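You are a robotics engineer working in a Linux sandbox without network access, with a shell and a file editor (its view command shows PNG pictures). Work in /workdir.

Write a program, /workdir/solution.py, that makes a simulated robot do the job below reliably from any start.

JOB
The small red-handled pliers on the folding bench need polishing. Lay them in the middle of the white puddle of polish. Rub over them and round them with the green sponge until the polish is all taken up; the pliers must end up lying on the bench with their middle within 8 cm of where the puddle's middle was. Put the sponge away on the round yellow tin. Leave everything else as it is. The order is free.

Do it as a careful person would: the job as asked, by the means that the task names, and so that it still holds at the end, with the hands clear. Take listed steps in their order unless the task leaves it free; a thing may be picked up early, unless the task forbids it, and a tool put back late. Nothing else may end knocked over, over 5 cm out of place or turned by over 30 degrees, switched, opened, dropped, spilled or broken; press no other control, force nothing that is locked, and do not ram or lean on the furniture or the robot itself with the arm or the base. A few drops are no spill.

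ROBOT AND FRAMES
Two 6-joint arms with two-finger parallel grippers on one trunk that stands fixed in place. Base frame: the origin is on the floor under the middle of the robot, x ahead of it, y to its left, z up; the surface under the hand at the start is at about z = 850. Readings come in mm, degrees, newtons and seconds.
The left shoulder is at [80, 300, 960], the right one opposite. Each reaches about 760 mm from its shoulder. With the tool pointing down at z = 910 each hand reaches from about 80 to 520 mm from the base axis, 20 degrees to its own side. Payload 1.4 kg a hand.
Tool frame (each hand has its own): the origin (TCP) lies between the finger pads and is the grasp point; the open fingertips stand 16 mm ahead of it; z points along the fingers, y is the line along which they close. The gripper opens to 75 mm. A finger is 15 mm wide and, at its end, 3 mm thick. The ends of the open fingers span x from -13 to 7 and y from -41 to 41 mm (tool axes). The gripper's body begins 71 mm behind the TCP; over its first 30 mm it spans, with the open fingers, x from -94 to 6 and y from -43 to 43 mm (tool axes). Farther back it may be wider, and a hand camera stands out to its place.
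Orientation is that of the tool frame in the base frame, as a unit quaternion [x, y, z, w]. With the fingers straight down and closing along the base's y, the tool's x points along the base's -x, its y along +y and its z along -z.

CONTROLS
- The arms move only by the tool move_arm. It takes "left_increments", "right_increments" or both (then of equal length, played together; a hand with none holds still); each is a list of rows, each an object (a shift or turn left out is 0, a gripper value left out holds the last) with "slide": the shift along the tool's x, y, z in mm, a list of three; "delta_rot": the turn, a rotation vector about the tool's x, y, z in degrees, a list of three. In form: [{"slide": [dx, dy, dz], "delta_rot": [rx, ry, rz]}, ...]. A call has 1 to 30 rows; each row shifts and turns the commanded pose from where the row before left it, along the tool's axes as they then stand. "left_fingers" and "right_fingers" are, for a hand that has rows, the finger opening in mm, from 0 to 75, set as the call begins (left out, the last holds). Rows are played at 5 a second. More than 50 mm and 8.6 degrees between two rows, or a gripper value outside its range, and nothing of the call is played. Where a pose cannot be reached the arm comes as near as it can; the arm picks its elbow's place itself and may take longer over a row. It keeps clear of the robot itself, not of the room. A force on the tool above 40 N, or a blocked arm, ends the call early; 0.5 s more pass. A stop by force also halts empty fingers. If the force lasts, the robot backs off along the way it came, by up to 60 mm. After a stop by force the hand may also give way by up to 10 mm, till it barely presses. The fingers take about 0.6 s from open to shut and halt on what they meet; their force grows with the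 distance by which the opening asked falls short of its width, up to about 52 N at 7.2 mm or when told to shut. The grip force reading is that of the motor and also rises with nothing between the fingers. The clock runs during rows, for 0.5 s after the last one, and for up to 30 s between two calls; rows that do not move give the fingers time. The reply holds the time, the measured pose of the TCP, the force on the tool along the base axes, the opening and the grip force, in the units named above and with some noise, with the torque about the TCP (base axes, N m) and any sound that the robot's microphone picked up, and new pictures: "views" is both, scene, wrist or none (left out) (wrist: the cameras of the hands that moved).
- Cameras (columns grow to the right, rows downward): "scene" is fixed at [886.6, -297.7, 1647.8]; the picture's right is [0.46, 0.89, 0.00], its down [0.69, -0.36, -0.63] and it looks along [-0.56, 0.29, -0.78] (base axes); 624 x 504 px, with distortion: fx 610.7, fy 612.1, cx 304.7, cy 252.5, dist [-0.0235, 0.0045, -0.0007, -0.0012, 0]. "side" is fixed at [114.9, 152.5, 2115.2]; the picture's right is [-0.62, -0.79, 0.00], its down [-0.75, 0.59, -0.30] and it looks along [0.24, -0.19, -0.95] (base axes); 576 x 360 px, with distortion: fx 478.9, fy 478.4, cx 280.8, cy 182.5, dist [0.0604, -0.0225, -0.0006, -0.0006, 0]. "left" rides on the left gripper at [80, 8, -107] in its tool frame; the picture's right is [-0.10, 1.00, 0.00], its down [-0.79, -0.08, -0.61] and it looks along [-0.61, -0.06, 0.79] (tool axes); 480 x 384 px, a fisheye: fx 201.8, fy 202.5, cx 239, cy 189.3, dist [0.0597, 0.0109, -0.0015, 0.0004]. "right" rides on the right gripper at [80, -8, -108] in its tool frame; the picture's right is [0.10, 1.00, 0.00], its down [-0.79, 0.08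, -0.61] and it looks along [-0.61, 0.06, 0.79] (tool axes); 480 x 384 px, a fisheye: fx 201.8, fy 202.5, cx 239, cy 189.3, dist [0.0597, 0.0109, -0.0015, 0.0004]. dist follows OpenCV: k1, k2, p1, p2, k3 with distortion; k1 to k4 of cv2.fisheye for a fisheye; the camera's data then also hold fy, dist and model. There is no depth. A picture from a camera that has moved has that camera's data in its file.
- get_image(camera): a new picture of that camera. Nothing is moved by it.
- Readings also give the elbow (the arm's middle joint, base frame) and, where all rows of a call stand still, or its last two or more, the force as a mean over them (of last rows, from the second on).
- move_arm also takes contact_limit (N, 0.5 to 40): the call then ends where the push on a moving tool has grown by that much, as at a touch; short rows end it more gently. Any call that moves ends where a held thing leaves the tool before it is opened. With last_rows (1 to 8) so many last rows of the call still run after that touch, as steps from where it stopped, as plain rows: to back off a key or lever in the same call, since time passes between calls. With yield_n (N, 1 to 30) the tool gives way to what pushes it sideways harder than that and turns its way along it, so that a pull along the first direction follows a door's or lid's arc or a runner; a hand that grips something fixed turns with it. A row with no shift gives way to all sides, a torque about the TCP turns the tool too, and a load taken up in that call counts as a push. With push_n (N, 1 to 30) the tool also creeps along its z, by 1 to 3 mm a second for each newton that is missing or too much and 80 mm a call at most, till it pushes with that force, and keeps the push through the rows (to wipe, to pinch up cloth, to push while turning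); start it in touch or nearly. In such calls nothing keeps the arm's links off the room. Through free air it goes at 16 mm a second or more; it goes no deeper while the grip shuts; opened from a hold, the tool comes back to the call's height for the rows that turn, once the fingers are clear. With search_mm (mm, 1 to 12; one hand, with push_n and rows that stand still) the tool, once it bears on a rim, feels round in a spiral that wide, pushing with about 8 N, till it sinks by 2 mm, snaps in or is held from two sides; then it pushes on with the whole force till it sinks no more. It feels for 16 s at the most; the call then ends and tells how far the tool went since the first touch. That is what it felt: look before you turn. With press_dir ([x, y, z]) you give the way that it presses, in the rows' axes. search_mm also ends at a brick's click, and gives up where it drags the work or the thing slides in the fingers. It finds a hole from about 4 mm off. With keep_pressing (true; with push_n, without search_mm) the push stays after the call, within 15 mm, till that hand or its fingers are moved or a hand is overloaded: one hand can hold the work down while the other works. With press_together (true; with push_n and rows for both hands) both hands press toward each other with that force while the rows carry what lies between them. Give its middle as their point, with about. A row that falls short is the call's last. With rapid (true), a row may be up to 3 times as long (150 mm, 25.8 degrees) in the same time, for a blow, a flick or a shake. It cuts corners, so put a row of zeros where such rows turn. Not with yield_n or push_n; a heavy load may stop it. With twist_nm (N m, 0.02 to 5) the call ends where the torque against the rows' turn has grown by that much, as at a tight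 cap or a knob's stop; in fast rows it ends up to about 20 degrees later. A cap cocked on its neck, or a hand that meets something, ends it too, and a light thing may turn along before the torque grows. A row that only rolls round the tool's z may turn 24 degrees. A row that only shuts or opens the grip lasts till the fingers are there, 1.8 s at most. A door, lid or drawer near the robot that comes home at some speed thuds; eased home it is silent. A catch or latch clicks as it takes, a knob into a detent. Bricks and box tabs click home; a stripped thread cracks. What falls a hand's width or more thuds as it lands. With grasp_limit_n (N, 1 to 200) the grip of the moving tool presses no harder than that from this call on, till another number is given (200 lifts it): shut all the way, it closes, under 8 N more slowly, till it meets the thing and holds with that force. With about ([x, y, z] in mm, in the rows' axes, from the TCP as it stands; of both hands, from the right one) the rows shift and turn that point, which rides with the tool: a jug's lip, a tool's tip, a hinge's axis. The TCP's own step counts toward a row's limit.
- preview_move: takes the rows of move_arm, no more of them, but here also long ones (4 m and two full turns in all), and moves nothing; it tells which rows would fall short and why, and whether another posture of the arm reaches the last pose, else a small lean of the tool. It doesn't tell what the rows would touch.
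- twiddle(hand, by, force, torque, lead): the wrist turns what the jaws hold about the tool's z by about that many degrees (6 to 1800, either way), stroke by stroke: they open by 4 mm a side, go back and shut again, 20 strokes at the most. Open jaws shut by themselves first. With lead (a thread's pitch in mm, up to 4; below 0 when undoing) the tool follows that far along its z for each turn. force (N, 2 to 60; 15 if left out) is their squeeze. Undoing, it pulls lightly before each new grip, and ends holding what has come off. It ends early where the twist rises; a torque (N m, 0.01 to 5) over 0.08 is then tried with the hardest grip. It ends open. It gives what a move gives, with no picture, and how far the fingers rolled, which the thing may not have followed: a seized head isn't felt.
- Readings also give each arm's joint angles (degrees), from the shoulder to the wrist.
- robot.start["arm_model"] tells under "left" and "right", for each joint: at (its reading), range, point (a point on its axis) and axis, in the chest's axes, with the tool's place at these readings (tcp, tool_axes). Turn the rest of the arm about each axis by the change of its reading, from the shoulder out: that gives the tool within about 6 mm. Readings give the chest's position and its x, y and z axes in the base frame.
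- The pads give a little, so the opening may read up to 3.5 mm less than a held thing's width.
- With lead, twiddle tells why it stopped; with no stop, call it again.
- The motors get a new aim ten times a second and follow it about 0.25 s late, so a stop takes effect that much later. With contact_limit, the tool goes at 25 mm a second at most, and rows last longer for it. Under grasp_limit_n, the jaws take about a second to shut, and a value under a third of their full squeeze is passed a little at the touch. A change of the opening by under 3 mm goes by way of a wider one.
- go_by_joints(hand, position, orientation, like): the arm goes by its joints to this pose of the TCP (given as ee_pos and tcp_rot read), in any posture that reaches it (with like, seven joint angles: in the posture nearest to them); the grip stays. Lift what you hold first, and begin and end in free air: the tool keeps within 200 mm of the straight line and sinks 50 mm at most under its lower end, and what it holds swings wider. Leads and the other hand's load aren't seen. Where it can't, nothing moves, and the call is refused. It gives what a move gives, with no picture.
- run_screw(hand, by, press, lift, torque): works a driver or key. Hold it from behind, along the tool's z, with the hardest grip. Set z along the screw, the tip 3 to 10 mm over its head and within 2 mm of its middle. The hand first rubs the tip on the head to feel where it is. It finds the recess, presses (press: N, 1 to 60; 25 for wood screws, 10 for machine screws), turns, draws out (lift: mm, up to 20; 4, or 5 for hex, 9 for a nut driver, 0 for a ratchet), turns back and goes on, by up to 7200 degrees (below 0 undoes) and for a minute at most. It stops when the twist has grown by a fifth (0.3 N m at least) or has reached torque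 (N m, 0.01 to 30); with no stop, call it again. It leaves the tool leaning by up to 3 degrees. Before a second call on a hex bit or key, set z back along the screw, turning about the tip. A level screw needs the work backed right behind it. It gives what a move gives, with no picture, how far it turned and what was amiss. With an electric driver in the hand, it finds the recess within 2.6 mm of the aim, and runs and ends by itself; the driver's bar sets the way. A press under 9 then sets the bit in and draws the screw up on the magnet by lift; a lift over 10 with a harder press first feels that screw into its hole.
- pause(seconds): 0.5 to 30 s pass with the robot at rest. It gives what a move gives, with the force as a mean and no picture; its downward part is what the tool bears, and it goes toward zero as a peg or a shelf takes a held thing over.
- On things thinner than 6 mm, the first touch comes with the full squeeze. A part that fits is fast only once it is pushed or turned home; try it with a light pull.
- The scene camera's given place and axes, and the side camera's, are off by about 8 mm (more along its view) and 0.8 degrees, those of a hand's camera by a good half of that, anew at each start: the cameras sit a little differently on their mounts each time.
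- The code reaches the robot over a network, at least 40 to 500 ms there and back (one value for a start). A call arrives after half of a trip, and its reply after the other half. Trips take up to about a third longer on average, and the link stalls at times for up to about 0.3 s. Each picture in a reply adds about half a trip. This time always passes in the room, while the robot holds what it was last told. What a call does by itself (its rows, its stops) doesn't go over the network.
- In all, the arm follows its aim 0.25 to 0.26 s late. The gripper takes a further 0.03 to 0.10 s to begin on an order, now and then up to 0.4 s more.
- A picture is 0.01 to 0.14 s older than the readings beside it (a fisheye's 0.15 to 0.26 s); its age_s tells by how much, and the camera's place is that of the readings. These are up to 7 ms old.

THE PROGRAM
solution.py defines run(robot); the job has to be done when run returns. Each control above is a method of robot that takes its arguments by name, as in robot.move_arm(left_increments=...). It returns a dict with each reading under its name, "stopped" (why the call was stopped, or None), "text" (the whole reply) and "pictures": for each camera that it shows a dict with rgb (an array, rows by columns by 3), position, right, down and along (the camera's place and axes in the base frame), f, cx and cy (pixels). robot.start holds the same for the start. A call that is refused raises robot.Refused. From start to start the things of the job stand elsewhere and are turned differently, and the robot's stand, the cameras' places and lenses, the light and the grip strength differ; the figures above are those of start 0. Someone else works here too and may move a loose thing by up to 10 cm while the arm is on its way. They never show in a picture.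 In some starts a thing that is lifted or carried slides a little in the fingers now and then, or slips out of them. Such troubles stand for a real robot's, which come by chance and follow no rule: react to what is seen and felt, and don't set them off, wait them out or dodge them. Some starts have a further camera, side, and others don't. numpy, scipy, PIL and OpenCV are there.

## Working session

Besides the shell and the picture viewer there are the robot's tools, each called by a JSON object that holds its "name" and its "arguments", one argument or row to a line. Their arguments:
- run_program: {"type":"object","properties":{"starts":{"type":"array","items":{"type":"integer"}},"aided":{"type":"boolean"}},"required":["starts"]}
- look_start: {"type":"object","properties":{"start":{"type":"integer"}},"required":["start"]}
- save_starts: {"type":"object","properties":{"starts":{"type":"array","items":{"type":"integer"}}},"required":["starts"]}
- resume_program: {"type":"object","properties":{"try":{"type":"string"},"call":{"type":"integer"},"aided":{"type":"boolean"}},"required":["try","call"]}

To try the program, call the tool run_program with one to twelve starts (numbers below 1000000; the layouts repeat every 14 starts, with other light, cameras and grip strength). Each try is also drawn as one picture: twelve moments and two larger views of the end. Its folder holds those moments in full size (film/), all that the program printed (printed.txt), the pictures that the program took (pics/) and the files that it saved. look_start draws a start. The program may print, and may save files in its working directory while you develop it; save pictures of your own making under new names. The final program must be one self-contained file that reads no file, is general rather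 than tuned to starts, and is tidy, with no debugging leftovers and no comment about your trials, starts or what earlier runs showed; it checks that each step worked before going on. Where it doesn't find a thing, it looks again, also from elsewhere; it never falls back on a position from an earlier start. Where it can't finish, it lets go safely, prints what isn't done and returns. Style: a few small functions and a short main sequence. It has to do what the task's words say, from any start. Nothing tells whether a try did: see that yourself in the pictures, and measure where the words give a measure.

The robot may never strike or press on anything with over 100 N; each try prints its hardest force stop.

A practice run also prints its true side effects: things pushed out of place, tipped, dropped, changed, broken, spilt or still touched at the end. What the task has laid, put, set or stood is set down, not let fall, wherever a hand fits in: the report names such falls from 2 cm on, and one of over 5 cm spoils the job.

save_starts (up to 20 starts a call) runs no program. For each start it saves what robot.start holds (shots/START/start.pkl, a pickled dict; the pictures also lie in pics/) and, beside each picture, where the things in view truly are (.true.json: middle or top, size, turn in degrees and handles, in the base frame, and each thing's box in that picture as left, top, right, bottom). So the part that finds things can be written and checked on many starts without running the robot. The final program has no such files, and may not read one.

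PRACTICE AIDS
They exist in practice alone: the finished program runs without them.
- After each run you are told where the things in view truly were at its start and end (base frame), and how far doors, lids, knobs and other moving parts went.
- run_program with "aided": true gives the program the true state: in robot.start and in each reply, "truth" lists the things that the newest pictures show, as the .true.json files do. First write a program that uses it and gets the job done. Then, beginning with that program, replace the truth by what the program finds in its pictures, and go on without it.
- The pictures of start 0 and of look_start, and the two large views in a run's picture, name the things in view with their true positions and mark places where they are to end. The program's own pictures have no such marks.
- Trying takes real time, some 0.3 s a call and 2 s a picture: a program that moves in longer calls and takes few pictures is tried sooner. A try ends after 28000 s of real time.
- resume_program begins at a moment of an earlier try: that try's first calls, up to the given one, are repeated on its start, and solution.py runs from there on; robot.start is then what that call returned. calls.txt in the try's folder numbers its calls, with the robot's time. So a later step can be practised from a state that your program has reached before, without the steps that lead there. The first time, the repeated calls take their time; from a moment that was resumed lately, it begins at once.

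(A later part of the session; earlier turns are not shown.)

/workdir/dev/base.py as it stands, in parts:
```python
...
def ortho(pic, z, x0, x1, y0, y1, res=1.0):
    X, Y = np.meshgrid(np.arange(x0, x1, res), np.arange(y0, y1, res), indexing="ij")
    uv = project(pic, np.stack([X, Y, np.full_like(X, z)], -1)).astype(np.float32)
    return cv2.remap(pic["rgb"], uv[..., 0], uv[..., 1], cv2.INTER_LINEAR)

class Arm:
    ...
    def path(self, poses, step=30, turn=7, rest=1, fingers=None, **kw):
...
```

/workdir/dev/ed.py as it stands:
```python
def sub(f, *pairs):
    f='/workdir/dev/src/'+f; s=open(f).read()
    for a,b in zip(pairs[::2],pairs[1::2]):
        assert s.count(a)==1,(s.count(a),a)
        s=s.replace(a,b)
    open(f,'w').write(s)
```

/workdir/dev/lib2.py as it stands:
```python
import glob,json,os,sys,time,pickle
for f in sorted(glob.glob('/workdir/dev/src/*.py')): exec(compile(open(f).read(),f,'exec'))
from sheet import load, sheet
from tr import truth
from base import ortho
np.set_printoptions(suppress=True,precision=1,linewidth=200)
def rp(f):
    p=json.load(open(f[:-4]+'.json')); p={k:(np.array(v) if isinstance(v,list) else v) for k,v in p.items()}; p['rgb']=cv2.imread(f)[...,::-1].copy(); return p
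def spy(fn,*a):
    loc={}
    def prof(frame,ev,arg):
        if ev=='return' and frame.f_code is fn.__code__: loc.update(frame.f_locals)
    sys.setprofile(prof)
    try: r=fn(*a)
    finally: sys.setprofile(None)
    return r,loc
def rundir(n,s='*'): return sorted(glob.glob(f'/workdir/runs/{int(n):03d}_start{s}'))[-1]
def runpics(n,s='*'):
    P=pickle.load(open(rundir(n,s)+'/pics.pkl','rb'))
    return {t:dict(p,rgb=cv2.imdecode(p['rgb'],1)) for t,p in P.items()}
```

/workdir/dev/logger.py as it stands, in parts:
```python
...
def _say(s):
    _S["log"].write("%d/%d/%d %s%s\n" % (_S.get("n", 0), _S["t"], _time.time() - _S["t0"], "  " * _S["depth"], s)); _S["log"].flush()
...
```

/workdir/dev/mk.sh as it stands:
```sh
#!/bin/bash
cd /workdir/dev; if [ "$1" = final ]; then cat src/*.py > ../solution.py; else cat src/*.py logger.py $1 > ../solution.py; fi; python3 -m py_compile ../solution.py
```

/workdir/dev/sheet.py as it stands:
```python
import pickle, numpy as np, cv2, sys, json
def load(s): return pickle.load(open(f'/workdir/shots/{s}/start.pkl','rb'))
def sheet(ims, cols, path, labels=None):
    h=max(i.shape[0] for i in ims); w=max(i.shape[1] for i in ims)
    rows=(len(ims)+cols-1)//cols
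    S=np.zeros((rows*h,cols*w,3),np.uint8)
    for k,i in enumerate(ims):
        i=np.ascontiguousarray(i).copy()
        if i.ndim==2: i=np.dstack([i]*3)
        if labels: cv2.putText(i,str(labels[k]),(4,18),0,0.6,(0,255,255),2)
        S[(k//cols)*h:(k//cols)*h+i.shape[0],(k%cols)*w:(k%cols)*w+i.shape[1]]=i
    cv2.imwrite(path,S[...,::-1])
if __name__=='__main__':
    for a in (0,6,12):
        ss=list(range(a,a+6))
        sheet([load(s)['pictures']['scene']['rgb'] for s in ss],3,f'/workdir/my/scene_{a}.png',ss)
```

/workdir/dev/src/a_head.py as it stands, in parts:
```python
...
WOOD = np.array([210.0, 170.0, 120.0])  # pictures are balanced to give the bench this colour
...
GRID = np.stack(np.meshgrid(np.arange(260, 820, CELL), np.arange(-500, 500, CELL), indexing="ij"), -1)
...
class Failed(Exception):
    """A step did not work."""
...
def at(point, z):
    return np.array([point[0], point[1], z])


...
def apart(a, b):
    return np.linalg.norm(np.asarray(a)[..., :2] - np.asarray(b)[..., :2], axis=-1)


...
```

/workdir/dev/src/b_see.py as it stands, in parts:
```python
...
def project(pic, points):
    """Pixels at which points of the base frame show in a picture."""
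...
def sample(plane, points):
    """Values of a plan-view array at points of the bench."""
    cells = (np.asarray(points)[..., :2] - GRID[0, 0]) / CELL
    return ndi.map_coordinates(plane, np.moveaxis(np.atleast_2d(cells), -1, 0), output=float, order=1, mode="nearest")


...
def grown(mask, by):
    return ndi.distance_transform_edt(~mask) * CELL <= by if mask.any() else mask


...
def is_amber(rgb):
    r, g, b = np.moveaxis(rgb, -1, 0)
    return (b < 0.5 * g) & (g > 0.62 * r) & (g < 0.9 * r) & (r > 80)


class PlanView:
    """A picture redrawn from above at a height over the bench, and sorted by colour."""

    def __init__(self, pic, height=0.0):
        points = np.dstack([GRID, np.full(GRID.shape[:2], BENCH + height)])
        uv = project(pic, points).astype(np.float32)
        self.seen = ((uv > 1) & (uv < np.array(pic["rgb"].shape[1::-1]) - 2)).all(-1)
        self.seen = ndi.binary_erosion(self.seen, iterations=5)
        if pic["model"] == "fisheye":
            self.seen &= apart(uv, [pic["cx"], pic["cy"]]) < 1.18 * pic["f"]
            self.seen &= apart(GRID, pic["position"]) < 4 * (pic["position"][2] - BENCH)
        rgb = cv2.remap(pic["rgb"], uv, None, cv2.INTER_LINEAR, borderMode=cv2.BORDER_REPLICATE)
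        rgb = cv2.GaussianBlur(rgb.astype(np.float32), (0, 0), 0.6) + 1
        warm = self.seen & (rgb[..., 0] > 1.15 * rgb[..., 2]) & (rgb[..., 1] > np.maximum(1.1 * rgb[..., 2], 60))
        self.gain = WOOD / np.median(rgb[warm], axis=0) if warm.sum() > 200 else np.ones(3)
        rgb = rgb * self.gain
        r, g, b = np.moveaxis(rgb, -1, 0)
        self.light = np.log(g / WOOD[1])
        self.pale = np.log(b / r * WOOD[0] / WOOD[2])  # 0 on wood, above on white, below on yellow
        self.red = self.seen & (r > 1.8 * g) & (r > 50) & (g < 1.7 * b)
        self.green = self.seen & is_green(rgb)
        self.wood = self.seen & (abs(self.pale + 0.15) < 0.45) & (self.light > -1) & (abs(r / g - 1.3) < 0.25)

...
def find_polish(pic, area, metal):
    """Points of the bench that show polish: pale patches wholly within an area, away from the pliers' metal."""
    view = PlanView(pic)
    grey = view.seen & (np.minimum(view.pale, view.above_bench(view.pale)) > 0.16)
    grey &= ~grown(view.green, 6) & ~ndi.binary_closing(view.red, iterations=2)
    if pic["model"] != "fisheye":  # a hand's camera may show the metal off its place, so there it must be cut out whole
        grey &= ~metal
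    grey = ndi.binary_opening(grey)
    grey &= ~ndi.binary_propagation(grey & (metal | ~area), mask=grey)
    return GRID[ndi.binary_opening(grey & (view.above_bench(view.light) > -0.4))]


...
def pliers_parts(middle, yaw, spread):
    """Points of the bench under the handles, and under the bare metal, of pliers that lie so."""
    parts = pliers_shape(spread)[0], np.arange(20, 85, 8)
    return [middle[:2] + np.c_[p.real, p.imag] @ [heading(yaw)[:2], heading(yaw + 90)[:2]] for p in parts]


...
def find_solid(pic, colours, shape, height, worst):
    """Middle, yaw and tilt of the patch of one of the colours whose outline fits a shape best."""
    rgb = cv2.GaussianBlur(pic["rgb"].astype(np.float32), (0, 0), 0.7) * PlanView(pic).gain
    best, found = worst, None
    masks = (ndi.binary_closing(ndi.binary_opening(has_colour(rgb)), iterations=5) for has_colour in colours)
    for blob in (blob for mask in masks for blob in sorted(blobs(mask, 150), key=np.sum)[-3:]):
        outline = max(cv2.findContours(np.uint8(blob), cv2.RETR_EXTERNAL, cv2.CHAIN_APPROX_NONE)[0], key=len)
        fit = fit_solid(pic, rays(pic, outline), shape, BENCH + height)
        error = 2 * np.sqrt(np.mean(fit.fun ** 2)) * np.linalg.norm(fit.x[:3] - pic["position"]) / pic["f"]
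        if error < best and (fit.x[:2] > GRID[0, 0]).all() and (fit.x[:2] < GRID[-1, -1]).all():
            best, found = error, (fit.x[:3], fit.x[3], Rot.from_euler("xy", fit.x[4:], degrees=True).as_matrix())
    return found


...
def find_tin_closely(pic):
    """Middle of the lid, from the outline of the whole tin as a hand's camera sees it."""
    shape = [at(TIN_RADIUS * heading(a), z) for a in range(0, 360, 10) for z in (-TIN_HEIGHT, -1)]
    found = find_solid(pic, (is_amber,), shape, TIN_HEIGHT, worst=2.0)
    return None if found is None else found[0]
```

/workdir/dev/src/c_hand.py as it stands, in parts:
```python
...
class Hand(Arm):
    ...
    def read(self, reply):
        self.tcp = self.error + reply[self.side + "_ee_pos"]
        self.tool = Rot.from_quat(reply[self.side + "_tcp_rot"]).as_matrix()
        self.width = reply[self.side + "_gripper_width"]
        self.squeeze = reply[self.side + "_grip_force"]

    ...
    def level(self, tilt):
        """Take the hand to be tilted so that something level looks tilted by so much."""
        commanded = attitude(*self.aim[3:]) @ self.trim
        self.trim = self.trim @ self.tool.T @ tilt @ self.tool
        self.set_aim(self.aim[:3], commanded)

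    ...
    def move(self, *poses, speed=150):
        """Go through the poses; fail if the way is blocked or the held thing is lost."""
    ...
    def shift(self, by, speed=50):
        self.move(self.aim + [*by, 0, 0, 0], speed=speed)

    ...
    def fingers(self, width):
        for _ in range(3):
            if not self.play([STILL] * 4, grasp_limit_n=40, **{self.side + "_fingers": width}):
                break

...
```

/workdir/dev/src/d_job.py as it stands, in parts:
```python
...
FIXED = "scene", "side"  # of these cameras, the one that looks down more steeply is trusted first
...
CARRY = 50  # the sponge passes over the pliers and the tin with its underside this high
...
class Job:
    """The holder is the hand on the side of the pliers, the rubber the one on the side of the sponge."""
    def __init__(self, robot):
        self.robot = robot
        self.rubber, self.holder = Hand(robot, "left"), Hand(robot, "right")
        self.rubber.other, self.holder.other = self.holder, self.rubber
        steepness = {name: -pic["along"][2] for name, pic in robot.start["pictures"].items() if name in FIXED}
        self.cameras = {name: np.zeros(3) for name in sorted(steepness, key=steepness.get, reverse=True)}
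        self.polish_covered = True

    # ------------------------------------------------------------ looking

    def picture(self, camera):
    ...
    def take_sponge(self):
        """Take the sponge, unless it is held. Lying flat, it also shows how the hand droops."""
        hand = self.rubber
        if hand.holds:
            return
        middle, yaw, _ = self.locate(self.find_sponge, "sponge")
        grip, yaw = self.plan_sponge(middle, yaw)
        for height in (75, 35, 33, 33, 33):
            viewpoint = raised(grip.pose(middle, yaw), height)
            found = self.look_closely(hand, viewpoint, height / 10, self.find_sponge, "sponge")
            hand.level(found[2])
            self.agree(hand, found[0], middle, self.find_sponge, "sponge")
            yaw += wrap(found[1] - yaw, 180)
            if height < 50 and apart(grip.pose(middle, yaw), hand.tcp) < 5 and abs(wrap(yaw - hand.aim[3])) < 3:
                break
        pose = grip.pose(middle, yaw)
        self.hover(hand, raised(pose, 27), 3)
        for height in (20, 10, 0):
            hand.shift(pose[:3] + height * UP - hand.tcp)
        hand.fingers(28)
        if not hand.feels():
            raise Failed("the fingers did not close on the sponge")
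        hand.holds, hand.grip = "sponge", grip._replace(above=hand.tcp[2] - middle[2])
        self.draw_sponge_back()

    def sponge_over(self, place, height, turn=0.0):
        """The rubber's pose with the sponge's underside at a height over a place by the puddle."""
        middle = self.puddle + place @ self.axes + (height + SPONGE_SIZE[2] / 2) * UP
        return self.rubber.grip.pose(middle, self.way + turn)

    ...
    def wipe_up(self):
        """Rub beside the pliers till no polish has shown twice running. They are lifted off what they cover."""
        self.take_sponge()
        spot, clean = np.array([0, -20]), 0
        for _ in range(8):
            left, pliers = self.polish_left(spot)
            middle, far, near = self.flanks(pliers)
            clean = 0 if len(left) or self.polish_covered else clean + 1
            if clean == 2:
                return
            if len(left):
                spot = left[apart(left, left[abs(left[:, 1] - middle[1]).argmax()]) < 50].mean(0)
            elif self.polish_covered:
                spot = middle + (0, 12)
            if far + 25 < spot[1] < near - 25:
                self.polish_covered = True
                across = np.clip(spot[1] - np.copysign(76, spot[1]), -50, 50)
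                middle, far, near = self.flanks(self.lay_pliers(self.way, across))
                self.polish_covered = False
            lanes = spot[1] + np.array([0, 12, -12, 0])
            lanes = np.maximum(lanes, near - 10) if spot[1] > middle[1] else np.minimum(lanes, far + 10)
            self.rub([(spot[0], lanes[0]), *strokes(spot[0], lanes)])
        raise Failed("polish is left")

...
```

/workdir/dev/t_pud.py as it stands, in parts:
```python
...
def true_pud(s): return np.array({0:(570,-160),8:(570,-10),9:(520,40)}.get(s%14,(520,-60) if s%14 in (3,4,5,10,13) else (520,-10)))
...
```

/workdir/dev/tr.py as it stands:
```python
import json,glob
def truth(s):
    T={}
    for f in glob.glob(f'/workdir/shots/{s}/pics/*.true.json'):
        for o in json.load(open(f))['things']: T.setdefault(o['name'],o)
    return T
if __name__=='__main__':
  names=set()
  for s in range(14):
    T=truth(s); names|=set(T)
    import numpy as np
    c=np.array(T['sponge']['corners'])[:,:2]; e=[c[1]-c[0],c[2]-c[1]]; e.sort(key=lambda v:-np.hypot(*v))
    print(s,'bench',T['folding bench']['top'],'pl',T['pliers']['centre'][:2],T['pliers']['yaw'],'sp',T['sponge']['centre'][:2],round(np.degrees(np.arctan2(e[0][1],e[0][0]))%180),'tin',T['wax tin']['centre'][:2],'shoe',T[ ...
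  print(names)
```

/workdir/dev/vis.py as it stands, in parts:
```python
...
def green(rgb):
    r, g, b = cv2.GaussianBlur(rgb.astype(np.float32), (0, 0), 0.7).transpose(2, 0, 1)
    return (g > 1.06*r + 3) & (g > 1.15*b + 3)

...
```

```bash
cd /workdir/dev; cp src/a_head.py /tmp/a_old.py; cp src/b_see.py /tmp/b_old.py; grep -ln "class PlanView" src/*.py; cat > /tmp/e.py <<'EOF'
from ed import sub
sub('b_see.py',
 '''class PlanView:''','''def balanced(rgb, gain):
    """Colours times a gain. Where red is overexposed and blue is not, red is made up from green."""
    burnt, rgb = (rgb[..., 0] > 248) & (rgb[..., 2] < 215), rgb * gain
    rgb[..., 0] = np.maximum(rgb[..., 0], burnt * rgb[..., 1] * WOOD[0] / WOOD[1])
    return rgb


class PlanView:''',
 '''        rgb = rgb * self.gain
''','''        self.burnt, rgb = rgb[..., 1] > 250, balanced(rgb, self.gain)
''',
 '''    grey = ndi.binary_opening(grey)
    grey &= ~ndi.binary_propagation(grey & (metal | ~area), mask=grey)
''','''    grey, glare = ndi.binary_opening(grey), grown(ndi.binary_opening(view.burnt & (view.pale < 0.16)), 4)
    grey &= ~ndi.binary_propagation(grey & (metal | glare | ~area), mask=grey)
''',
 '''pale patches wholly within an area, away from the pliers' metal."""''','''pale patches wholly within an area, away from metal and glare."""''',
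 '''    rgb = cv2.GaussianBlur(pic["rgb"].astype(np.float32), (0, 0), 0.7) * PlanView(pic).gain
''','''    rgb = balanced(cv2.GaussianBlur(pic["rgb"].astype(np.float32), (0, 0), 0.7), PlanView(pic).gain)
''')
sub('d_job.py',
 '''        self.polish_covered = True

''','''        self.polish_covered = True
        self.rounds = iter(range(14))  # of wiping, over all attempts

''',
 '''        for _ in range(8):
            left, pliers''','''        for _ in self.rounds:
            left, pliers''',
 '''        raise Failed("polish is left")''','''        print("Not done: polish still shows on the bench.")''')
EOF
PYTHONPATH=. python3 /tmp/e.py
cat > t_pol3.py <<'EOF'
from lib2 import *
import re
from multiprocessing import Pool
old={}; exec(open('/tmp/a_old.py').read()+open('/tmp/b_old.py').read(),old)
num=lambda s:np.array(re.findall(r'-?\d+\.?\d*',s),float)
def job(d):
    s=int(d.split('start')[1]); n=d.split('/')[-1][:3]; P=runpics(n,s); out=[]; pus={}
    for l in open(d+'/log.txt'):
        if m:=re.search(r'find_pliers <\d+_\w+> -> \((.*)',l): v=num(m[1]); pl=(v[:3],v[3],v[4])
        if m:=re.search(r'find_puddle <\d+_(\w+)> -> \[(.*)',l): pu=num(m[2]); pus.setdefault(m[1],pu)
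        if (m:=re.search(r'find_polish <(\d+_(\w+))>',l)) and len(out)<24:
            A=apart(GRID,pu)<110; M=np.any([apart(GRID,q)<28 for q in pliers_parts(*pl)[1]],axis=0)
            p=P[m[1]]
            if m[2] in FIXED and m[2] in pus: p=dict(p,position=p['position']+pu-pus[m[2]])
            a,b=len(old['find_polish'](p,A,M)),len(find_polish(p,A,M))
            out.append(('| ' if m[2]=='left' else '')+(f'{a}' if a==b else f'{a}>{b}'))
        if m:=re.search(r'find_tin_closely <(.*?)>',l):
            a,b=old['find_tin_closely'](P[m[1]]),find_tin_closely(P[m[1]])
            out.append('tin %s'%((a is not None,b is not None) if a is None or b is None else round(apart(a,b)),)); break
    return ' '.join([n,str(s)]+out)
with Pool(2) as p: print('\n'.join(p.map(job,[d for n in sys.argv[1:] for d in sorted(glob.glob(f'/workdir/runs/{int(n):03d}_start*'))])))
EOF
OMP_NUM_THREADS=1 python3 t_pol3.py 17 20 21 29
```

```text
src/b_see.py
017 0 | 0 311 303 | 98 49 50 | 0 0 0 | 0 0 0 tin 0
017 12 | 0 13 22 | 18 0 8 | 0 0 0 | 0 0 0 tin 0
017 13 | 5 126 136 | 69 44 54 | 0 0 0 | 0 0 0 tin 0
017 3 | 27 90 90 | 32 20 20 | 0 0 0 | 0 0 0 tin 0
017 4 | 0 130 115 | 0 0 0 | 0 0 0 | 0 0 0 tin (False, False)
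017 5 | 0 5 27 | 31 8 8 | 0 0 0 | 0 0 0 tin 0
017 9 | 81 33 91 | 0 66 85 | 0 0 0 | 0 0 0 tin 0
020 14 | 0 208 224 | 92 59 69 | 0 0 0 | 0 0 0 tin 0
020 15 | 98 26 16 | 0 0 0 | 0 0 0 tin 0
020 16 | 5 0 51 | 8>0 0 0
020 20 | 68 67 27 | 403 351 399 | 0 0 0 | 0 0 0 | 0 0 0 | 0 0 0 tin 0
020 21 | 14 106 108 | 0 0 0 | 0 0 0 tin 0
020 22 | 29 20 72 | 0 0 0 | 0 0 0 tin 0
020 24 | 0 88 84 | 30 28 31 | 0 0 0 | 0 0 0 tin 0
020 25
021 100 | 70 14 93 | 0 0 0 | 0 0 0 tin 0
021 101 | 8 73 71 | 0 0 0 | 0 0 0 tin 0
021 102 | 23 43 83 | 0 0 0 | 0 0 0 tin 0
021 103 | 72 58 68 | 60 17 20 | 0 0 0 | 0 0 0 tin 0
021 104 | 0 59 34 | 16 5 5 | 0 0 0 | 0 0 0 tin 0
021 105 | 5 19 14 | 0 0 0 | 0 0 0 tin 0
021 106 tin (False, False)
021 107 | 132 117 86 | 340 377 375 | 5 0 0 | 0 0 0 | 0 0 0 tin 0
021 108 | 338 371 341 | 148 184 138 | 8 0 0 | 0 0 0 | 0 0 0 tin 0
021 109 | 0 0 36 | 0 0 0 | 0 0 0 tin 0
021 110 | 0 0 0 | 0 0 0 | 0 0 0 tin 0
021 111 | 0 155 83 | 0 0 0 | 0 0 0 tin 0
029 1015 | 0 0 | 0 0 | 0 0 tin 0
029 1028 | 71 94 | 0 0 | 0 0 tin 0
029 1036 | 203 274 | 27 8 | 0 0 | 0 0 tin 0
029 1037 | 214 0 | 450 0 | 786 0 | 873 0 | 876 0 | 921 0 | 623 0 | 737 0 | 399 0 | 491 0 | 631 0 | 506 0 tin 0
029 106 | 5 93 | 0 0 | 0 0 tin 0
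029 1074 | 314 116 | 202 0 | 0 0 | 66 0 | 0 0 | 0 0 tin 0
029 1099 | 0 0 | 21 10 | 0 0 | 0 0 tin 0
029 1112 | 0 77 | 22 12 | 0 0 | 0 0 tin 0
029 16 | 5>8 0 | 0 0>18 | 5>0 0>29 | 29>0 0>23 | 119>0 0 | 155>0 0 | 155>0 0 | 118>0 0 | 162>0 0 | 169>0 0 | 54>0 0 | 254>0 0 tin (False, False)
029 25 | 0 17 | 297 372 | 0 0 | 0 0 | 0 0 | 0 0 | 0 0 tin 0
```

```bash
cd /workdir/dev; cat > v.py <<'EOF'
from lib2 import *
P=runpics(29,16); ims=[]; lab=[]
for t,pl in (('113_scene',([503,-75,858],-2,1)),('145_scene',([516,9,858],-7,0)),('156_scene',([516,9,858],-7,0)),('189_scene',([517,35,858],-8,0))):
    pl=(np.array(pl[0],float),*pl[1:])
    A=apart(GRID,[507,-20])<110; M=np.any([apart(GRID,q)<28 for q in pliers_parts(*pl)[1]],axis=0)
    r,l=spy(find_polish,P[t],A,M)
    im=ortho(P[t],850,400,630,-150,110,0.6).copy()
    for p in r: cv2.circle(im,(int((p[1]+150)/.6),int((p[0]-400)/.6)),1,(255,0,255),-1)
    ims.append(im); lab.append(t)
    if len(r):
        uv=project(P[t],at(r.mean(0),850)).astype(int); print(P[t]['rgb'][uv[1],uv[0]-15:uv[0]+16:5].tolist(),WOOD/l['view'].gain,100*sample(l['view'].pale,r).max())
for n,s,t in ((29,16,'796_left'),(17,4,None)):
    P=runpics(n,s)
    if t is None:
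        import re; t=re.search(r'find_tin_closely <(.*?)>',open(rundir(n,s)+'/log.txt').read())[1]
    rgb=balanced(cv2.GaussianBlur(P[t]["rgb"].astype(np.float32), (0, 0), 0.7), PlanView(P[t]).gain)
    im=P[t]['rgb'].copy(); ims.append(im.copy()); im[is_amber(rgb)]=(255,0,255); ims.append(im); lab+=[t,'']
sheet(ims,4,'/workdir/my/a.png',lab)
EOF
python3 v.py
```

```text
[[255, 242, 213], [251, 237, 208], [252, 240, 211], [255, 255, 232], [255, 249, 223], [255, 244, 218], [248, 230, 202]] [226. 202. 157.] 27.857744818414197
[[255, 240, 206], [249, 232, 199], [255, 250, 221], [255, 255, 233], [255, 251, 225], [252, 238, 213], [251, 208, 186]] [226.1 202.2 157.1] 28.50530314856358
[[255, 238, 206], [251, 234, 202], [255, 252, 224], [255, 255, 233], [253, 241, 216], [255, 247, 218], [243, 222, 191]] [226. 202. 157.] 28.16415629332979
```

View /workdir/my/a.png

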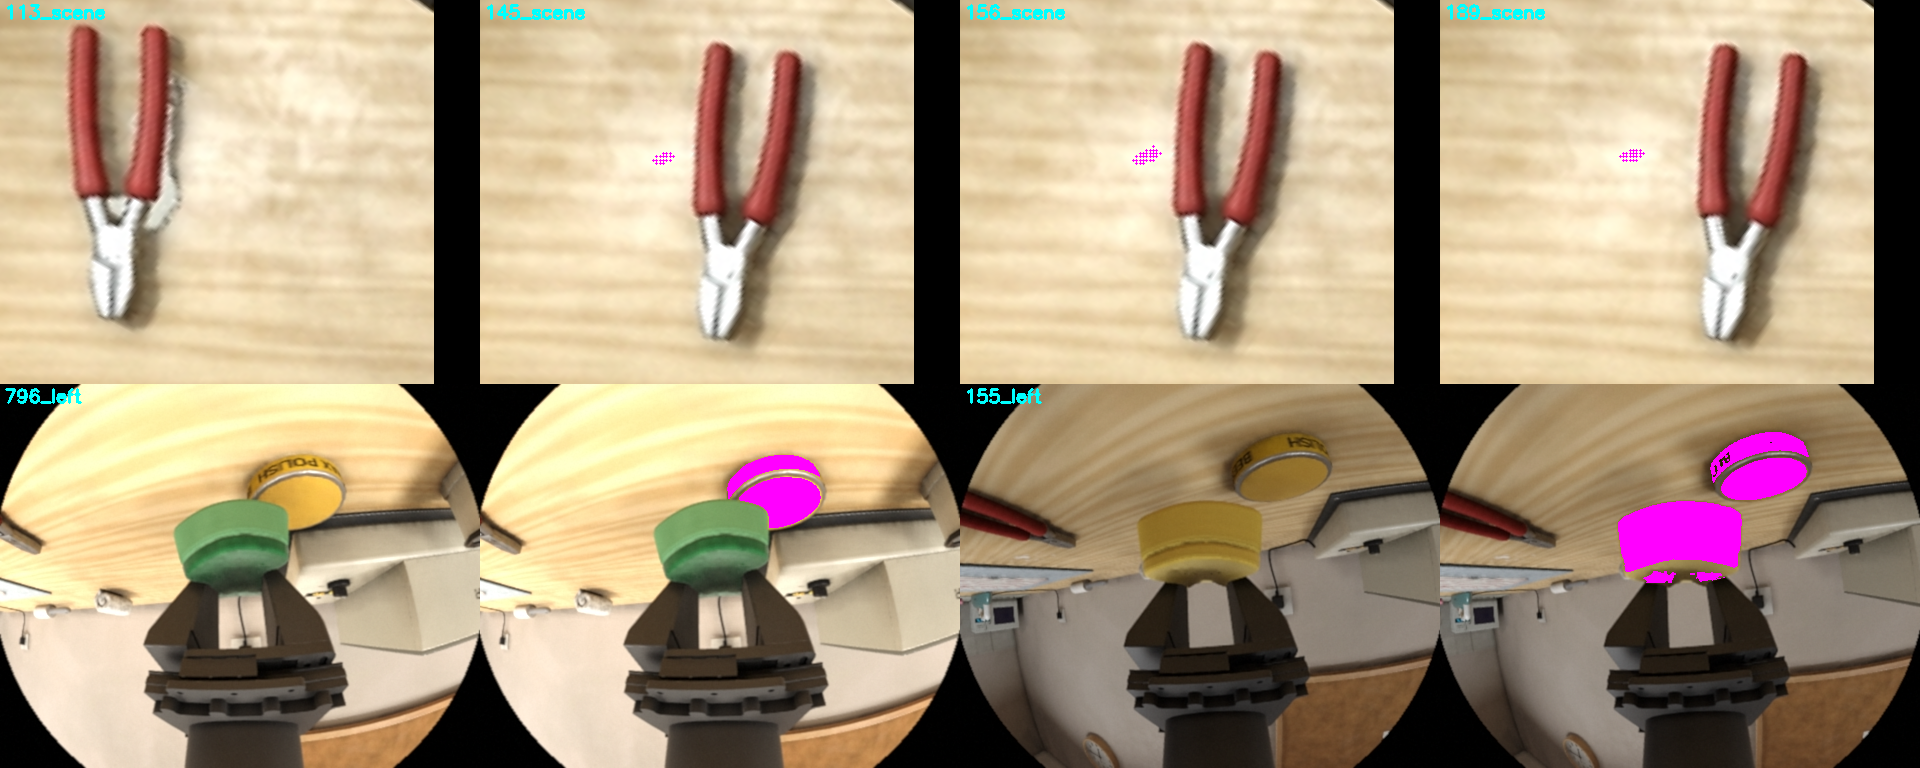

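```bash
cd /workdir/dev; cat > /tmp/e.py <<'EOF'
from ed import sub
s=open('/workdir/dev/src/b_see.py').read()
a=s.index('def balanced'); b=s.index('class PlanView')
open('/workdir/dev/src/b_see.py','w').write(s[:a]+s[b:])
sub('b_see.py',
 '''        self.burnt, rgb = rgb[..., 1] > 250, balanced(rgb, self.gain)
        r, g, b = np.moveaxis(rgb, -1, 0)
''','''        self.burnt, rgb = rgb > 250, rgb * self.gain
        r, g, b = np.moveaxis(rgb, -1, 0)
        r = np.maximum(r, self.burnt[..., 0] * g * WOOD[0] / WOOD[1])  # overexposed red is made up from green
''',
 'view.burnt & (view.pale','view.burnt[..., 1] & (view.pale',
 '''    rgb = balanced(cv2.GaussianBlur(pic["rgb"].astype(np.float32), (0, 0), 0.7), PlanView(pic).gain)
''','''    rgb = cv2.GaussianBlur(pic["rgb"].astype(np.float32), (0, 0), 0.7) * PlanView(pic).gain
''')
EOF
PYTHONPATH=. python3 /tmp/e.py
OMP_NUM_THREADS=1 python3 t_pol3.py 17 20 21 29 | grep ">"
cat > t_fp2.py <<'EOF'
from lib2 import *
from multiprocessing import Pool
from t_pud import true_pud
old={}; exec(open('/tmp/a_old.py').read()+open('/tmp/b_old.py').read(),old)
def job(s):
    P=load(s)['pictures']; T=truth(s); o=[]
    for c in ('scene','side'):
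        pu,l=spy(find_puddle,P[c]); pu0,l0=spy(old['find_puddle'],P[c])
        if pu is None or apart(pu,true_pud(s))>45: o.append((s,c,'no puddle',pu,pu0)); continue
        if l['best']<0.1: o.append((s,c,'score',round(l0['best'],2),round(l['best'],2)))
        e=pu[:2]-true_pud(s); G=GRID-e
        A=(apart(GRID,pu+[0,-20,0])<110)&(apart(G,T['sponge']['centre'])>100)&(apart(G,T['wax tin']['centre'])>70)&(G[...,0]>true_pud(s)[0]-110)
        M=np.any([apart(G,q)<36 for q in pliers_parts(np.array(T['pliers']['centre']),T['pliers']['yaw'],0)[1]],axis=0)
        a,b=old['find_polish'](P[c],A,M),find_polish(P[c],A,M)
        fa,fb=(apart(a,pu)>38).sum(),(apart(b,pu)>38).sum()
        if fa or fb: o.append((s,c,'false',int(fa),int(fb),b[apart(b,pu)>38].mean(0) if fb else 0))
        if len(b)-fb<0.7*(len(a)-fa): o.append((s,c,'lost',int(len(a)-fa),int(len(b)-fb)))
    return o
with Pool(2) as p:
    for o in p.map(job,list(range(60))+list(range(1000,1140))):
        for r in o: print(*r)
EOF
OMP_NUM_THREADS=1 python3 t_fp2.py
```

```text
020 16 | 5 0 51 | 8>0 0 0
029 1099 | 0 0 | 21 10>0 | 0 0 | 0 0 tin 0
029 16 | 5>8 0 | 0 0 | 5>0 0 | 29>0 0 | 119>0 0 | 155>0 0 | 155>0 0 | 118>0 0 | 162>0 0 | 169>0 0 | 54>0 0 | 254>0 0 tin (False, False)
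6 scene lost 451 287
16 scene lost 431 113
39 scene false 457 457 [458.9  -5.3]
1015 scene score 0.15 0.08
1015 scene lost 505 340
1021 scene lost 468 276
1037 scene no puddle None None
1074 scene no puddle None None
1085 scene score 0.16 0.07
1085 scene lost 467 104
1095 scene lost 521 215
1099 scene lost 563 361
1128 scene false 18 0 0
1136 scene false 13 0 0
1136 scene lost 397 0
```

```bash
cd /workdir/dev; cat > /tmp/e.py <<'EOF'
from ed import sub
sub('d_job.py',
 '''        """Take the sponge, unless it is held. Lying flat, it also shows how the hand droops."""''',
 '''        """Take the sponge, unless it is held. At first it lies flat, and so shows how the hand droops."""''',
 '''            hand.level(found[2])
''','''            if self.sponge_untouched:
                hand.level(found[2])
            else:
                middle = at(middle, max(found[0][2], middle[2] - 4))
''',
 '''        hand.holds, hand.grip = "sponge", grip._replace(above=hand.tcp[2] - middle[2])
''','''        hand.holds, hand.grip = "sponge", grip._replace(above=hand.tcp[2] - middle[2])
        self.sponge_untouched = False
''',
 '''        self.polish_covered = True
        self.rounds''','''        self.sponge_untouched = self.polish_covered = True
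        self.rounds''')
EOF
PYTHONPATH=. python3 /tmp/e.py
cat > x_drop.py <<'EOF'

_D = {"n": 0}
def _drop(job):
    h = job.rubber; _say("DROP"); h.fingers(75); h.fingers(28)
def _case(job):
    x = [o for o in job.robot.start["truth"] if o["name"] == "wax tin"][0]["centre"]
    return {(613, 244): 0, (613, 130): 1, (569, 119): 2, (515, 200): 3, (545, 241): 4, (684, 131): 5}.get((round(x[0]), round(x[1])))
_rub = Job.rub
def _rub2(self, path, height=0.0, press=13, turn=0.0):
    _D["n"] += 1; c = _case(self)
    if (c, _D["n"]) in ((1, 2), (2, 7), (4, 8)):
        self.rubber.move(self.sponge_over(np.array(path[0]) - (0, 20 * (c == 4)), CARRY, turn)); _drop(self)
    if (c, _D["n"]) == (3, 6): _drop(self)
    return _rub(self, path, height, press, turn)
Job.rub = _rub2
_at = Job.approach_tin
def _at2(self):
    r = _at(self)
    if _case(self) == 5 and not _D.get("t"):
        _D["t"] = 1; self.rubber.shift([10, 40, 0]); _drop(self)
    return r
Job.approach_tin = _at2
EOF
./mk.sh x_drop.py
```

```text
(no output)
```

{"name": "run_program", "arguments": {
  "starts": [16,31,32,33,34,35,28,29],
  "aided": true
}}

```text
start 16: the program ran to its end; ended at 339 s after 182 calls; force stops 0; side effects: none; picture: runs/030_start16/film.png
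truly, at the start (base frame, mm): pliers middle [525.0, -188.0, 858.0], turned 39.0 degrees; folding bench top [688.0, -250.0, 850.0], turned -90.0 degrees; sponge middle [381.0, 97.0, 866.0]; wax tin middle [613.0, 244.0, 859.0], turned -37.0 degrees; shoe middle [508.0, 431.0, 887.0], turned -90.0 degrees; shoe middle [508.0, 549.0, 887.0], turned -90.0 degrees; shoe dryer dial middle [738.0, 305.0, 914.0], turned to 0.0 degrees (shut 0.0, open 90.0); ironing pad middle [578.0, -650.0, 854.0], turned -90.0 degrees; tea towel middle [578.0, -653.0, 859.0], its own corners [[429.0, -456.0, 859.0], [429.0, -818.0, 862.0], [709.0, -837.0, 860.0], [708.0, -476.0, 865.0]], 100% lying open
truly, at the end (base frame, mm): pliers middle [529.0, 22.0, 858.0], turned -2.0 degrees; folding bench top [688.0, -250.0, 850.0], turned -90.0 degrees; sponge middle [621.0, 237.0, 884.0]; wax tin middle [613.0, 240.0, 859.0], turned -36.0 degrees; shoe middle [508.0, 431.0, 887.0], turned -90.0 degrees; shoe middle [508.0, 549.0, 887.0], turned -90.0 degrees
truly, parts that move: shoe dryer dial turns from 0 (shut) to 90 (open) degrees: 0 at the start, 0 to 0 on the way, 0 at the end; shoe dryer lid turns from 0 (shut) to 100 (open) degrees: -0 at the start, -0 to -0 on the way, -0 at the end

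start 31: the program ran to its end; ended at 415 s after 224 calls; force stops 0; side effects: none; picture: runs/030_start31/film.png
truly, at the start (base frame, mm): pliers middle [428.0, -176.0, 858.0], turned -18.0 degrees; folding bench top [688.0, -300.0, 850.0], turned -90.0 degrees; sponge middle [433.0, 175.0, 866.0]; wax tin middle [613.0, 130.0, 859.0], turned 59.0 degrees; shoe middle [508.0, 381.0, 887.0], turned -90.0 degrees; shoe middle [508.0, 499.0, 887.0], turned -90.0 degrees; shoe dryer dial middle [738.0, 255.0, 914.0], turned to 0.0 degrees (shut 0.0, open 90.0); ironing pad middle [578.0, -700.0, 854.0], turned -90.0 degrees; tea towel middle [578.0, -703.0, 859.0], its own corners [[429.0, -506.0, 859.0], [429.0, -868.0, 862.0], [709.0, -887.0, 860.0], [708.0, -526.0, 865.0]], 100% lying open
truly, at the end (base frame, mm): pliers middle [528.0, -25.0, 858.0], turned -18.0 degrees; folding bench top [688.0, -300.0, 850.0], turned -90.0 degrees; sponge middle [614.0, 127.0, 884.0]; wax tin middle [613.0, 130.0, 859.0], turned 59.0 degrees; shoe middle [508.0, 381.0, 887.0], turned -90.0 degrees; shoe middle [508.0, 499.0, 887.0], turned -90.0 degrees
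truly, parts that move: shoe dryer dial turns from 0 (shut) to 90 (open) degrees: 0 at the start, 0 to 0 on the way, 0 at the end; shoe dryer lid turns from 0 (shut) to 100 (open) degrees: -0 at the start, -0 to -0 on the way, -0 at the end
Trouble: the right hand does not find the pliers.
Trouble: the sponge slipped out of the left hand.

start 32: the program ran to its end; ended at 390 s after 205 calls; force stops 0; side effects: none; picture: runs/030_start32/film.png
truly, at the start (base frame, mm): pliers middle [504.0, -169.0, 858.0], turned -20.0 degrees; folding bench top [688.0, -300.0, 850.0], turned -90.0 degrees; sponge middle [389.0, 161.0, 866.0]; wax tin middle [569.0, 119.0, 859.0], turned 100.0 degrees; shoe middle [508.0, 381.0, 887.0], turned -90.0 degrees; shoe middle [508.0, 499.0, 887.0], turned -90.0 degrees; shoe dryer dial middle [738.0, 255.0, 914.0], turned to 0.0 degrees (shut 0.0, open 90.0); ironing pad middle [578.0, -700.0, 854.0], turned -90.0 degrees; tea towel middle [578.0, -703.0, 859.0], its own corners [[429.0, -506.0, 859.0], [429.0, -868.0, 862.0], [709.0, -887.0, 860.0], [708.0, -526.0, 865.0]], 100% lying open
truly, at the end (base frame, mm): pliers middle [526.0, -36.0, 858.0], turned -19.0 degrees; folding bench top [688.0, -300.0, 850.0], turned -90.0 degrees; sponge middle [568.0, 120.0, 884.0]; wax tin middle [569.0, 119.0, 859.0], turned 100.0 degrees; shoe middle [508.0, 381.0, 887.0], turned -90.0 degrees; shoe middle [508.0, 499.0, 887.0], turned -90.0 degrees
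truly, parts that move: shoe dryer dial turns from 0 (shut) to 90 (open) degrees: 0 at the start, 0 to 0 on the way, 0 at the end
Trouble: the sponge slipped out of the left hand.

start 33: the program ran to its end; ended at 453 s after 249 calls; force stops 0; side effects: none; picture: runs/030_start33/film.png
truly, at the start (base frame, mm): pliers middle [425.0, -103.0, 858.0], turned -100.0 degrees; folding bench top [688.0, -300.0, 850.0], turned -90.0 degrees; sponge middle [431.0, 83.0, 866.0]; wax tin middle [515.0, 200.0, 859.0], turned 6.0 degrees; shoe middle [508.0, 381.0, 887.0], turned -90.0 degrees; shoe middle [508.0, 499.0, 887.0], turned -90.0 degrees; shoe dryer dial middle [738.0, 255.0, 914.0], turned to 0.0 degrees (shut 0.0, open 90.0); ironing pad middle [578.0, -700.0, 854.0], turned -90.0 degrees; tea towel middle [578.0, -703.0, 859.0], its own corners [[429.0, -506.0, 859.0], [429.0, -868.0, 862.0], [709.0, -887.0, 860.0], [708.0, -526.0, 865.0]], 100% lying open
truly, at the end (base frame, mm): pliers middle [536.0, -5.0, 858.0], turned 158.0 degrees; folding bench top [688.0, -300.0, 850.0], turned -90.0 degrees; sponge middle [499.0, 249.0, 880.0]; wax tin middle [515.0, 200.0, 859.0], turned 6.0 degrees; shoe middle [508.0, 381.0, 887.0], turned -90.0 degrees; shoe middle [508.0, 499.0, 887.0], turned -90.0 degrees
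truly, parts that move: shoe dryer dial turns from 0 (shut) to 90 (open) degrees: 0 at the start, 0 to 0 on the way, 0 at the end; shoe dryer lid turns from 0 (shut) to 100 (open) degrees: -0 at the start, -0 to -0 on the way, -0 at the end
Trouble: the sponge slipped out of the left hand.
Trouble: the sponge does not lie on the middle of the tin.
Trouble: the left hand was out of reach.
Trouble: the left hand does not find the sponge.
Trouble: the left hand was out of reach.
Trouble: the left hand was out of reach.
Trouble: the left hand does not find the sponge.
Trouble: the left hand does not find the sponge.
Not done: putting the sponge on the tin.

start 34: the program ran to its end; ended at 417 s after 211 calls; force stops 0; side effects: none; picture: runs/030_start34/film.png
truly, at the start (base frame, mm): pliers middle [446.0, -265.0, 858.0], turned -167.0 degrees; folding bench top [688.0, -250.0, 850.0], turned -90.0 degrees; sponge middle [395.0, 20.0, 866.0]; wax tin middle [545.0, 241.0, 859.0], turned 117.0 degrees; shoe middle [508.0, 431.0, 887.0], turned -90.0 degrees; shoe middle [508.0, 549.0, 887.0], turned -90.0 degrees; shoe dryer dial middle [738.0, 305.0, 914.0], turned to 0.0 degrees (shut 0.0, open 90.0); ironing pad middle [578.0, -650.0, 854.0], turned -90.0 degrees; tea towel middle [578.0, -653.0, 859.0], its own corners [[429.0, -456.0, 859.0], [429.0, -818.0, 862.0], [709.0, -837.0, 860.0], [708.0, -476.0, 865.0]], 100% lying open
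truly, at the end (base frame, mm): pliers middle [526.0, 47.0, 858.0], turned 173.0 degrees; folding bench top [688.0, -250.0, 850.0], turned -90.0 degrees; sponge middle [547.0, 241.0, 884.0]; wax tin middle [545.0, 241.0, 859.0], turned 117.0 degrees; shoe middle [508.0, 431.0, 887.0], turned -90.0 degrees; shoe middle [508.0, 549.0, 887.0], turned -90.0 degrees
truly, parts that move: shoe dryer dial turns from 0 (shut) to 90 (open) degrees: 0 at the start, 0 to 0 on the way, 0 at the end; shoe dryer lid turns from 0 (shut) to 100 (open) degrees: -0 at the start, -0 to -0 on the way, -0 at the end
Trouble: the sponge slipped out of the left hand.

start 35: the program ran to its end; ended at 439 s after 235 calls; force stops 0; side effects: none; picture: runs/030_start35/film.png
truly, at the start (base frame, mm): pliers middle [433.0, -94.0, 858.0], turned 2.0 degrees; folding bench top [688.0, -250.0, 850.0], turned -90.0 degrees; sponge middle [483.0, 139.0, 866.0]; wax tin middle [684.0, 131.0, 859.0], turned 46.0 degrees; shoe middle [508.0, 431.0, 887.0], turned -90.0 degrees; shoe middle [508.0, 549.0, 887.0], turned -90.0 degrees; shoe dryer dial middle [738.0, 305.0, 914.0], turned to 0.0 degrees (shut 0.0, open 90.0); ironing pad middle [578.0, -650.0, 854.0], turned -90.0 degrees; tea towel middle [578.0, -653.0, 859.0], its own corners [[429.0, -456.0, 859.0], [429.0, -818.0, 862.0], [709.0, -837.0, 860.0], [708.0, -476.0, 865.0]], 100% lying open
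truly, at the end (base frame, mm): pliers middle [525.0, 25.0, 858.0], turned -5.0 degrees; folding bench top [688.0, -250.0, 850.0], turned -90.0 degrees; sponge middle [665.0, 88.0, 884.0]; wax tin middle [684.0, 131.0, 859.0], turned 46.0 degrees; shoe middle [508.0, 431.0, 887.0], turned -90.0 degrees; shoe middle [508.0, 549.0, 887.0], turned -90.0 degrees
truly, parts that move: shoe dryer dial turns from 0 (shut) to 90 (open) degrees: 0 at the start, 0 to 0 on the way, 0 at the end; shoe dryer lid turns from 0 (shut) to 100 (open) degrees: -0 at the start, -0 to -0 on the way, -0 at the end
Trouble: the pliers slipped out of the right hand.
Trouble: the sponge slipped out of the left hand.
Trouble: the left hand was out of reach.
Trouble: the left hand was out of reach.
Trouble: the left hand was out of reach.
Trouble: the left hand was out of reach.
Trouble: the left hand was out of reach.
Trouble: the left hand was out of reach.
Not done: putting the sponge on the tin.

start 28: the program ran to its end; ended at 672 s after 298 calls; force stops 0; side effects: none; picture: runs/030_start28/film.png
truly, at the start (base frame, mm): pliers middle [454.0, -261.0, 858.0], turned 3.0 degrees; folding bench top [738.0, -400.0, 850.0], turned -90.0 degrees; sponge middle [462.0, 93.0, 866.0]; wax tin middle [687.0, 18.0, 859.0], turned 64.0 degrees; shoe middle [558.0, 281.0, 887.0], turned -90.0 degrees; shoe middle [558.0, 399.0, 887.0], turned -90.0 degrees; shoe dryer dial middle [788.0, 155.0, 914.0], turned to 0.0 degrees (shut 0.0, open 90.0)
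truly, at the end (base frame, mm): pliers middle [573.0, -160.0, 858.0], turned -41.0 degrees; folding bench top [738.0, -400.0, 850.0], turned -90.0 degrees; sponge middle [682.0, 24.0, 884.0]; wax tin middle [687.0, 18.0, 859.0], turned 64.0 degrees; shoe middle [558.0, 281.0, 887.0], turned -90.0 degrees; shoe middle [558.0, 399.0, 887.0], turned -90.0 degrees
truly, parts that move: shoe dryer dial turns from 0 (shut) to 90 (open) degrees: 0 at the start, 0 to 0 on the way, 0 at the end; shoe dryer lid turns from 0 (shut) to 100 (open) degrees: -0 at the start, -0 to -0 on the way, -0 at the end
Trouble: the sponge does not lie on the middle of the tin.
Trouble: the sponge does not lie on the middle of the tin.

start 29: the program ran to its end; ended at 328 s after 176 calls; force stops 0; side effects: none; picture: runs/030_start29/film.png
truly, at the start (base frame, mm): pliers middle [404.0, -184.0, 858.0], turned -166.0 degrees; folding bench top [688.0, -250.0, 850.0], turned -90.0 degrees; sponge middle [474.0, 156.0, 866.0]; wax tin middle [594.0, 300.0, 859.0], turned 160.0 degrees; shoe middle [508.0, 431.0, 887.0], turned -90.0 degrees; shoe middle [508.0, 549.0, 887.0], turned -90.0 degrees; shoe dryer dial middle [738.0, 305.0, 914.0], turned to 0.0 degrees (shut 0.0, open 90.0); ironing pad middle [578.0, -650.0, 854.0], turned -90.0 degrees; tea towel middle [578.0, -653.0, 859.0], its own corners [[429.0, -456.0, 859.0], [429.0, -818.0, 862.0], [709.0, -837.0, 860.0], [708.0, -476.0, 865.0]], 100% lying open
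truly, at the end (base frame, mm): pliers middle [525.0, 39.0, 858.0], turned 174.0 degrees; folding bench top [688.0, -250.0, 850.0], turned -90.0 degrees; sponge middle [604.0, 300.0, 884.0]; wax tin middle [594.0, 301.0, 859.0], turned 159.0 degrees; shoe middle [508.0, 431.0, 887.0], turned -90.0 degrees; shoe middle [508.0, 549.0, 887.0], turned -90.0 degrees
truly, parts that move: shoe dryer dial turns from 0 (shut) to 90 (open) degrees: 0 at the start, 0 to 0 on the way, 0 at the end; shoe dryer lid turns from 0 (shut) to 100 (open) degrees: -0 at the start, -0 to -0 on the way, -0 at the end
```

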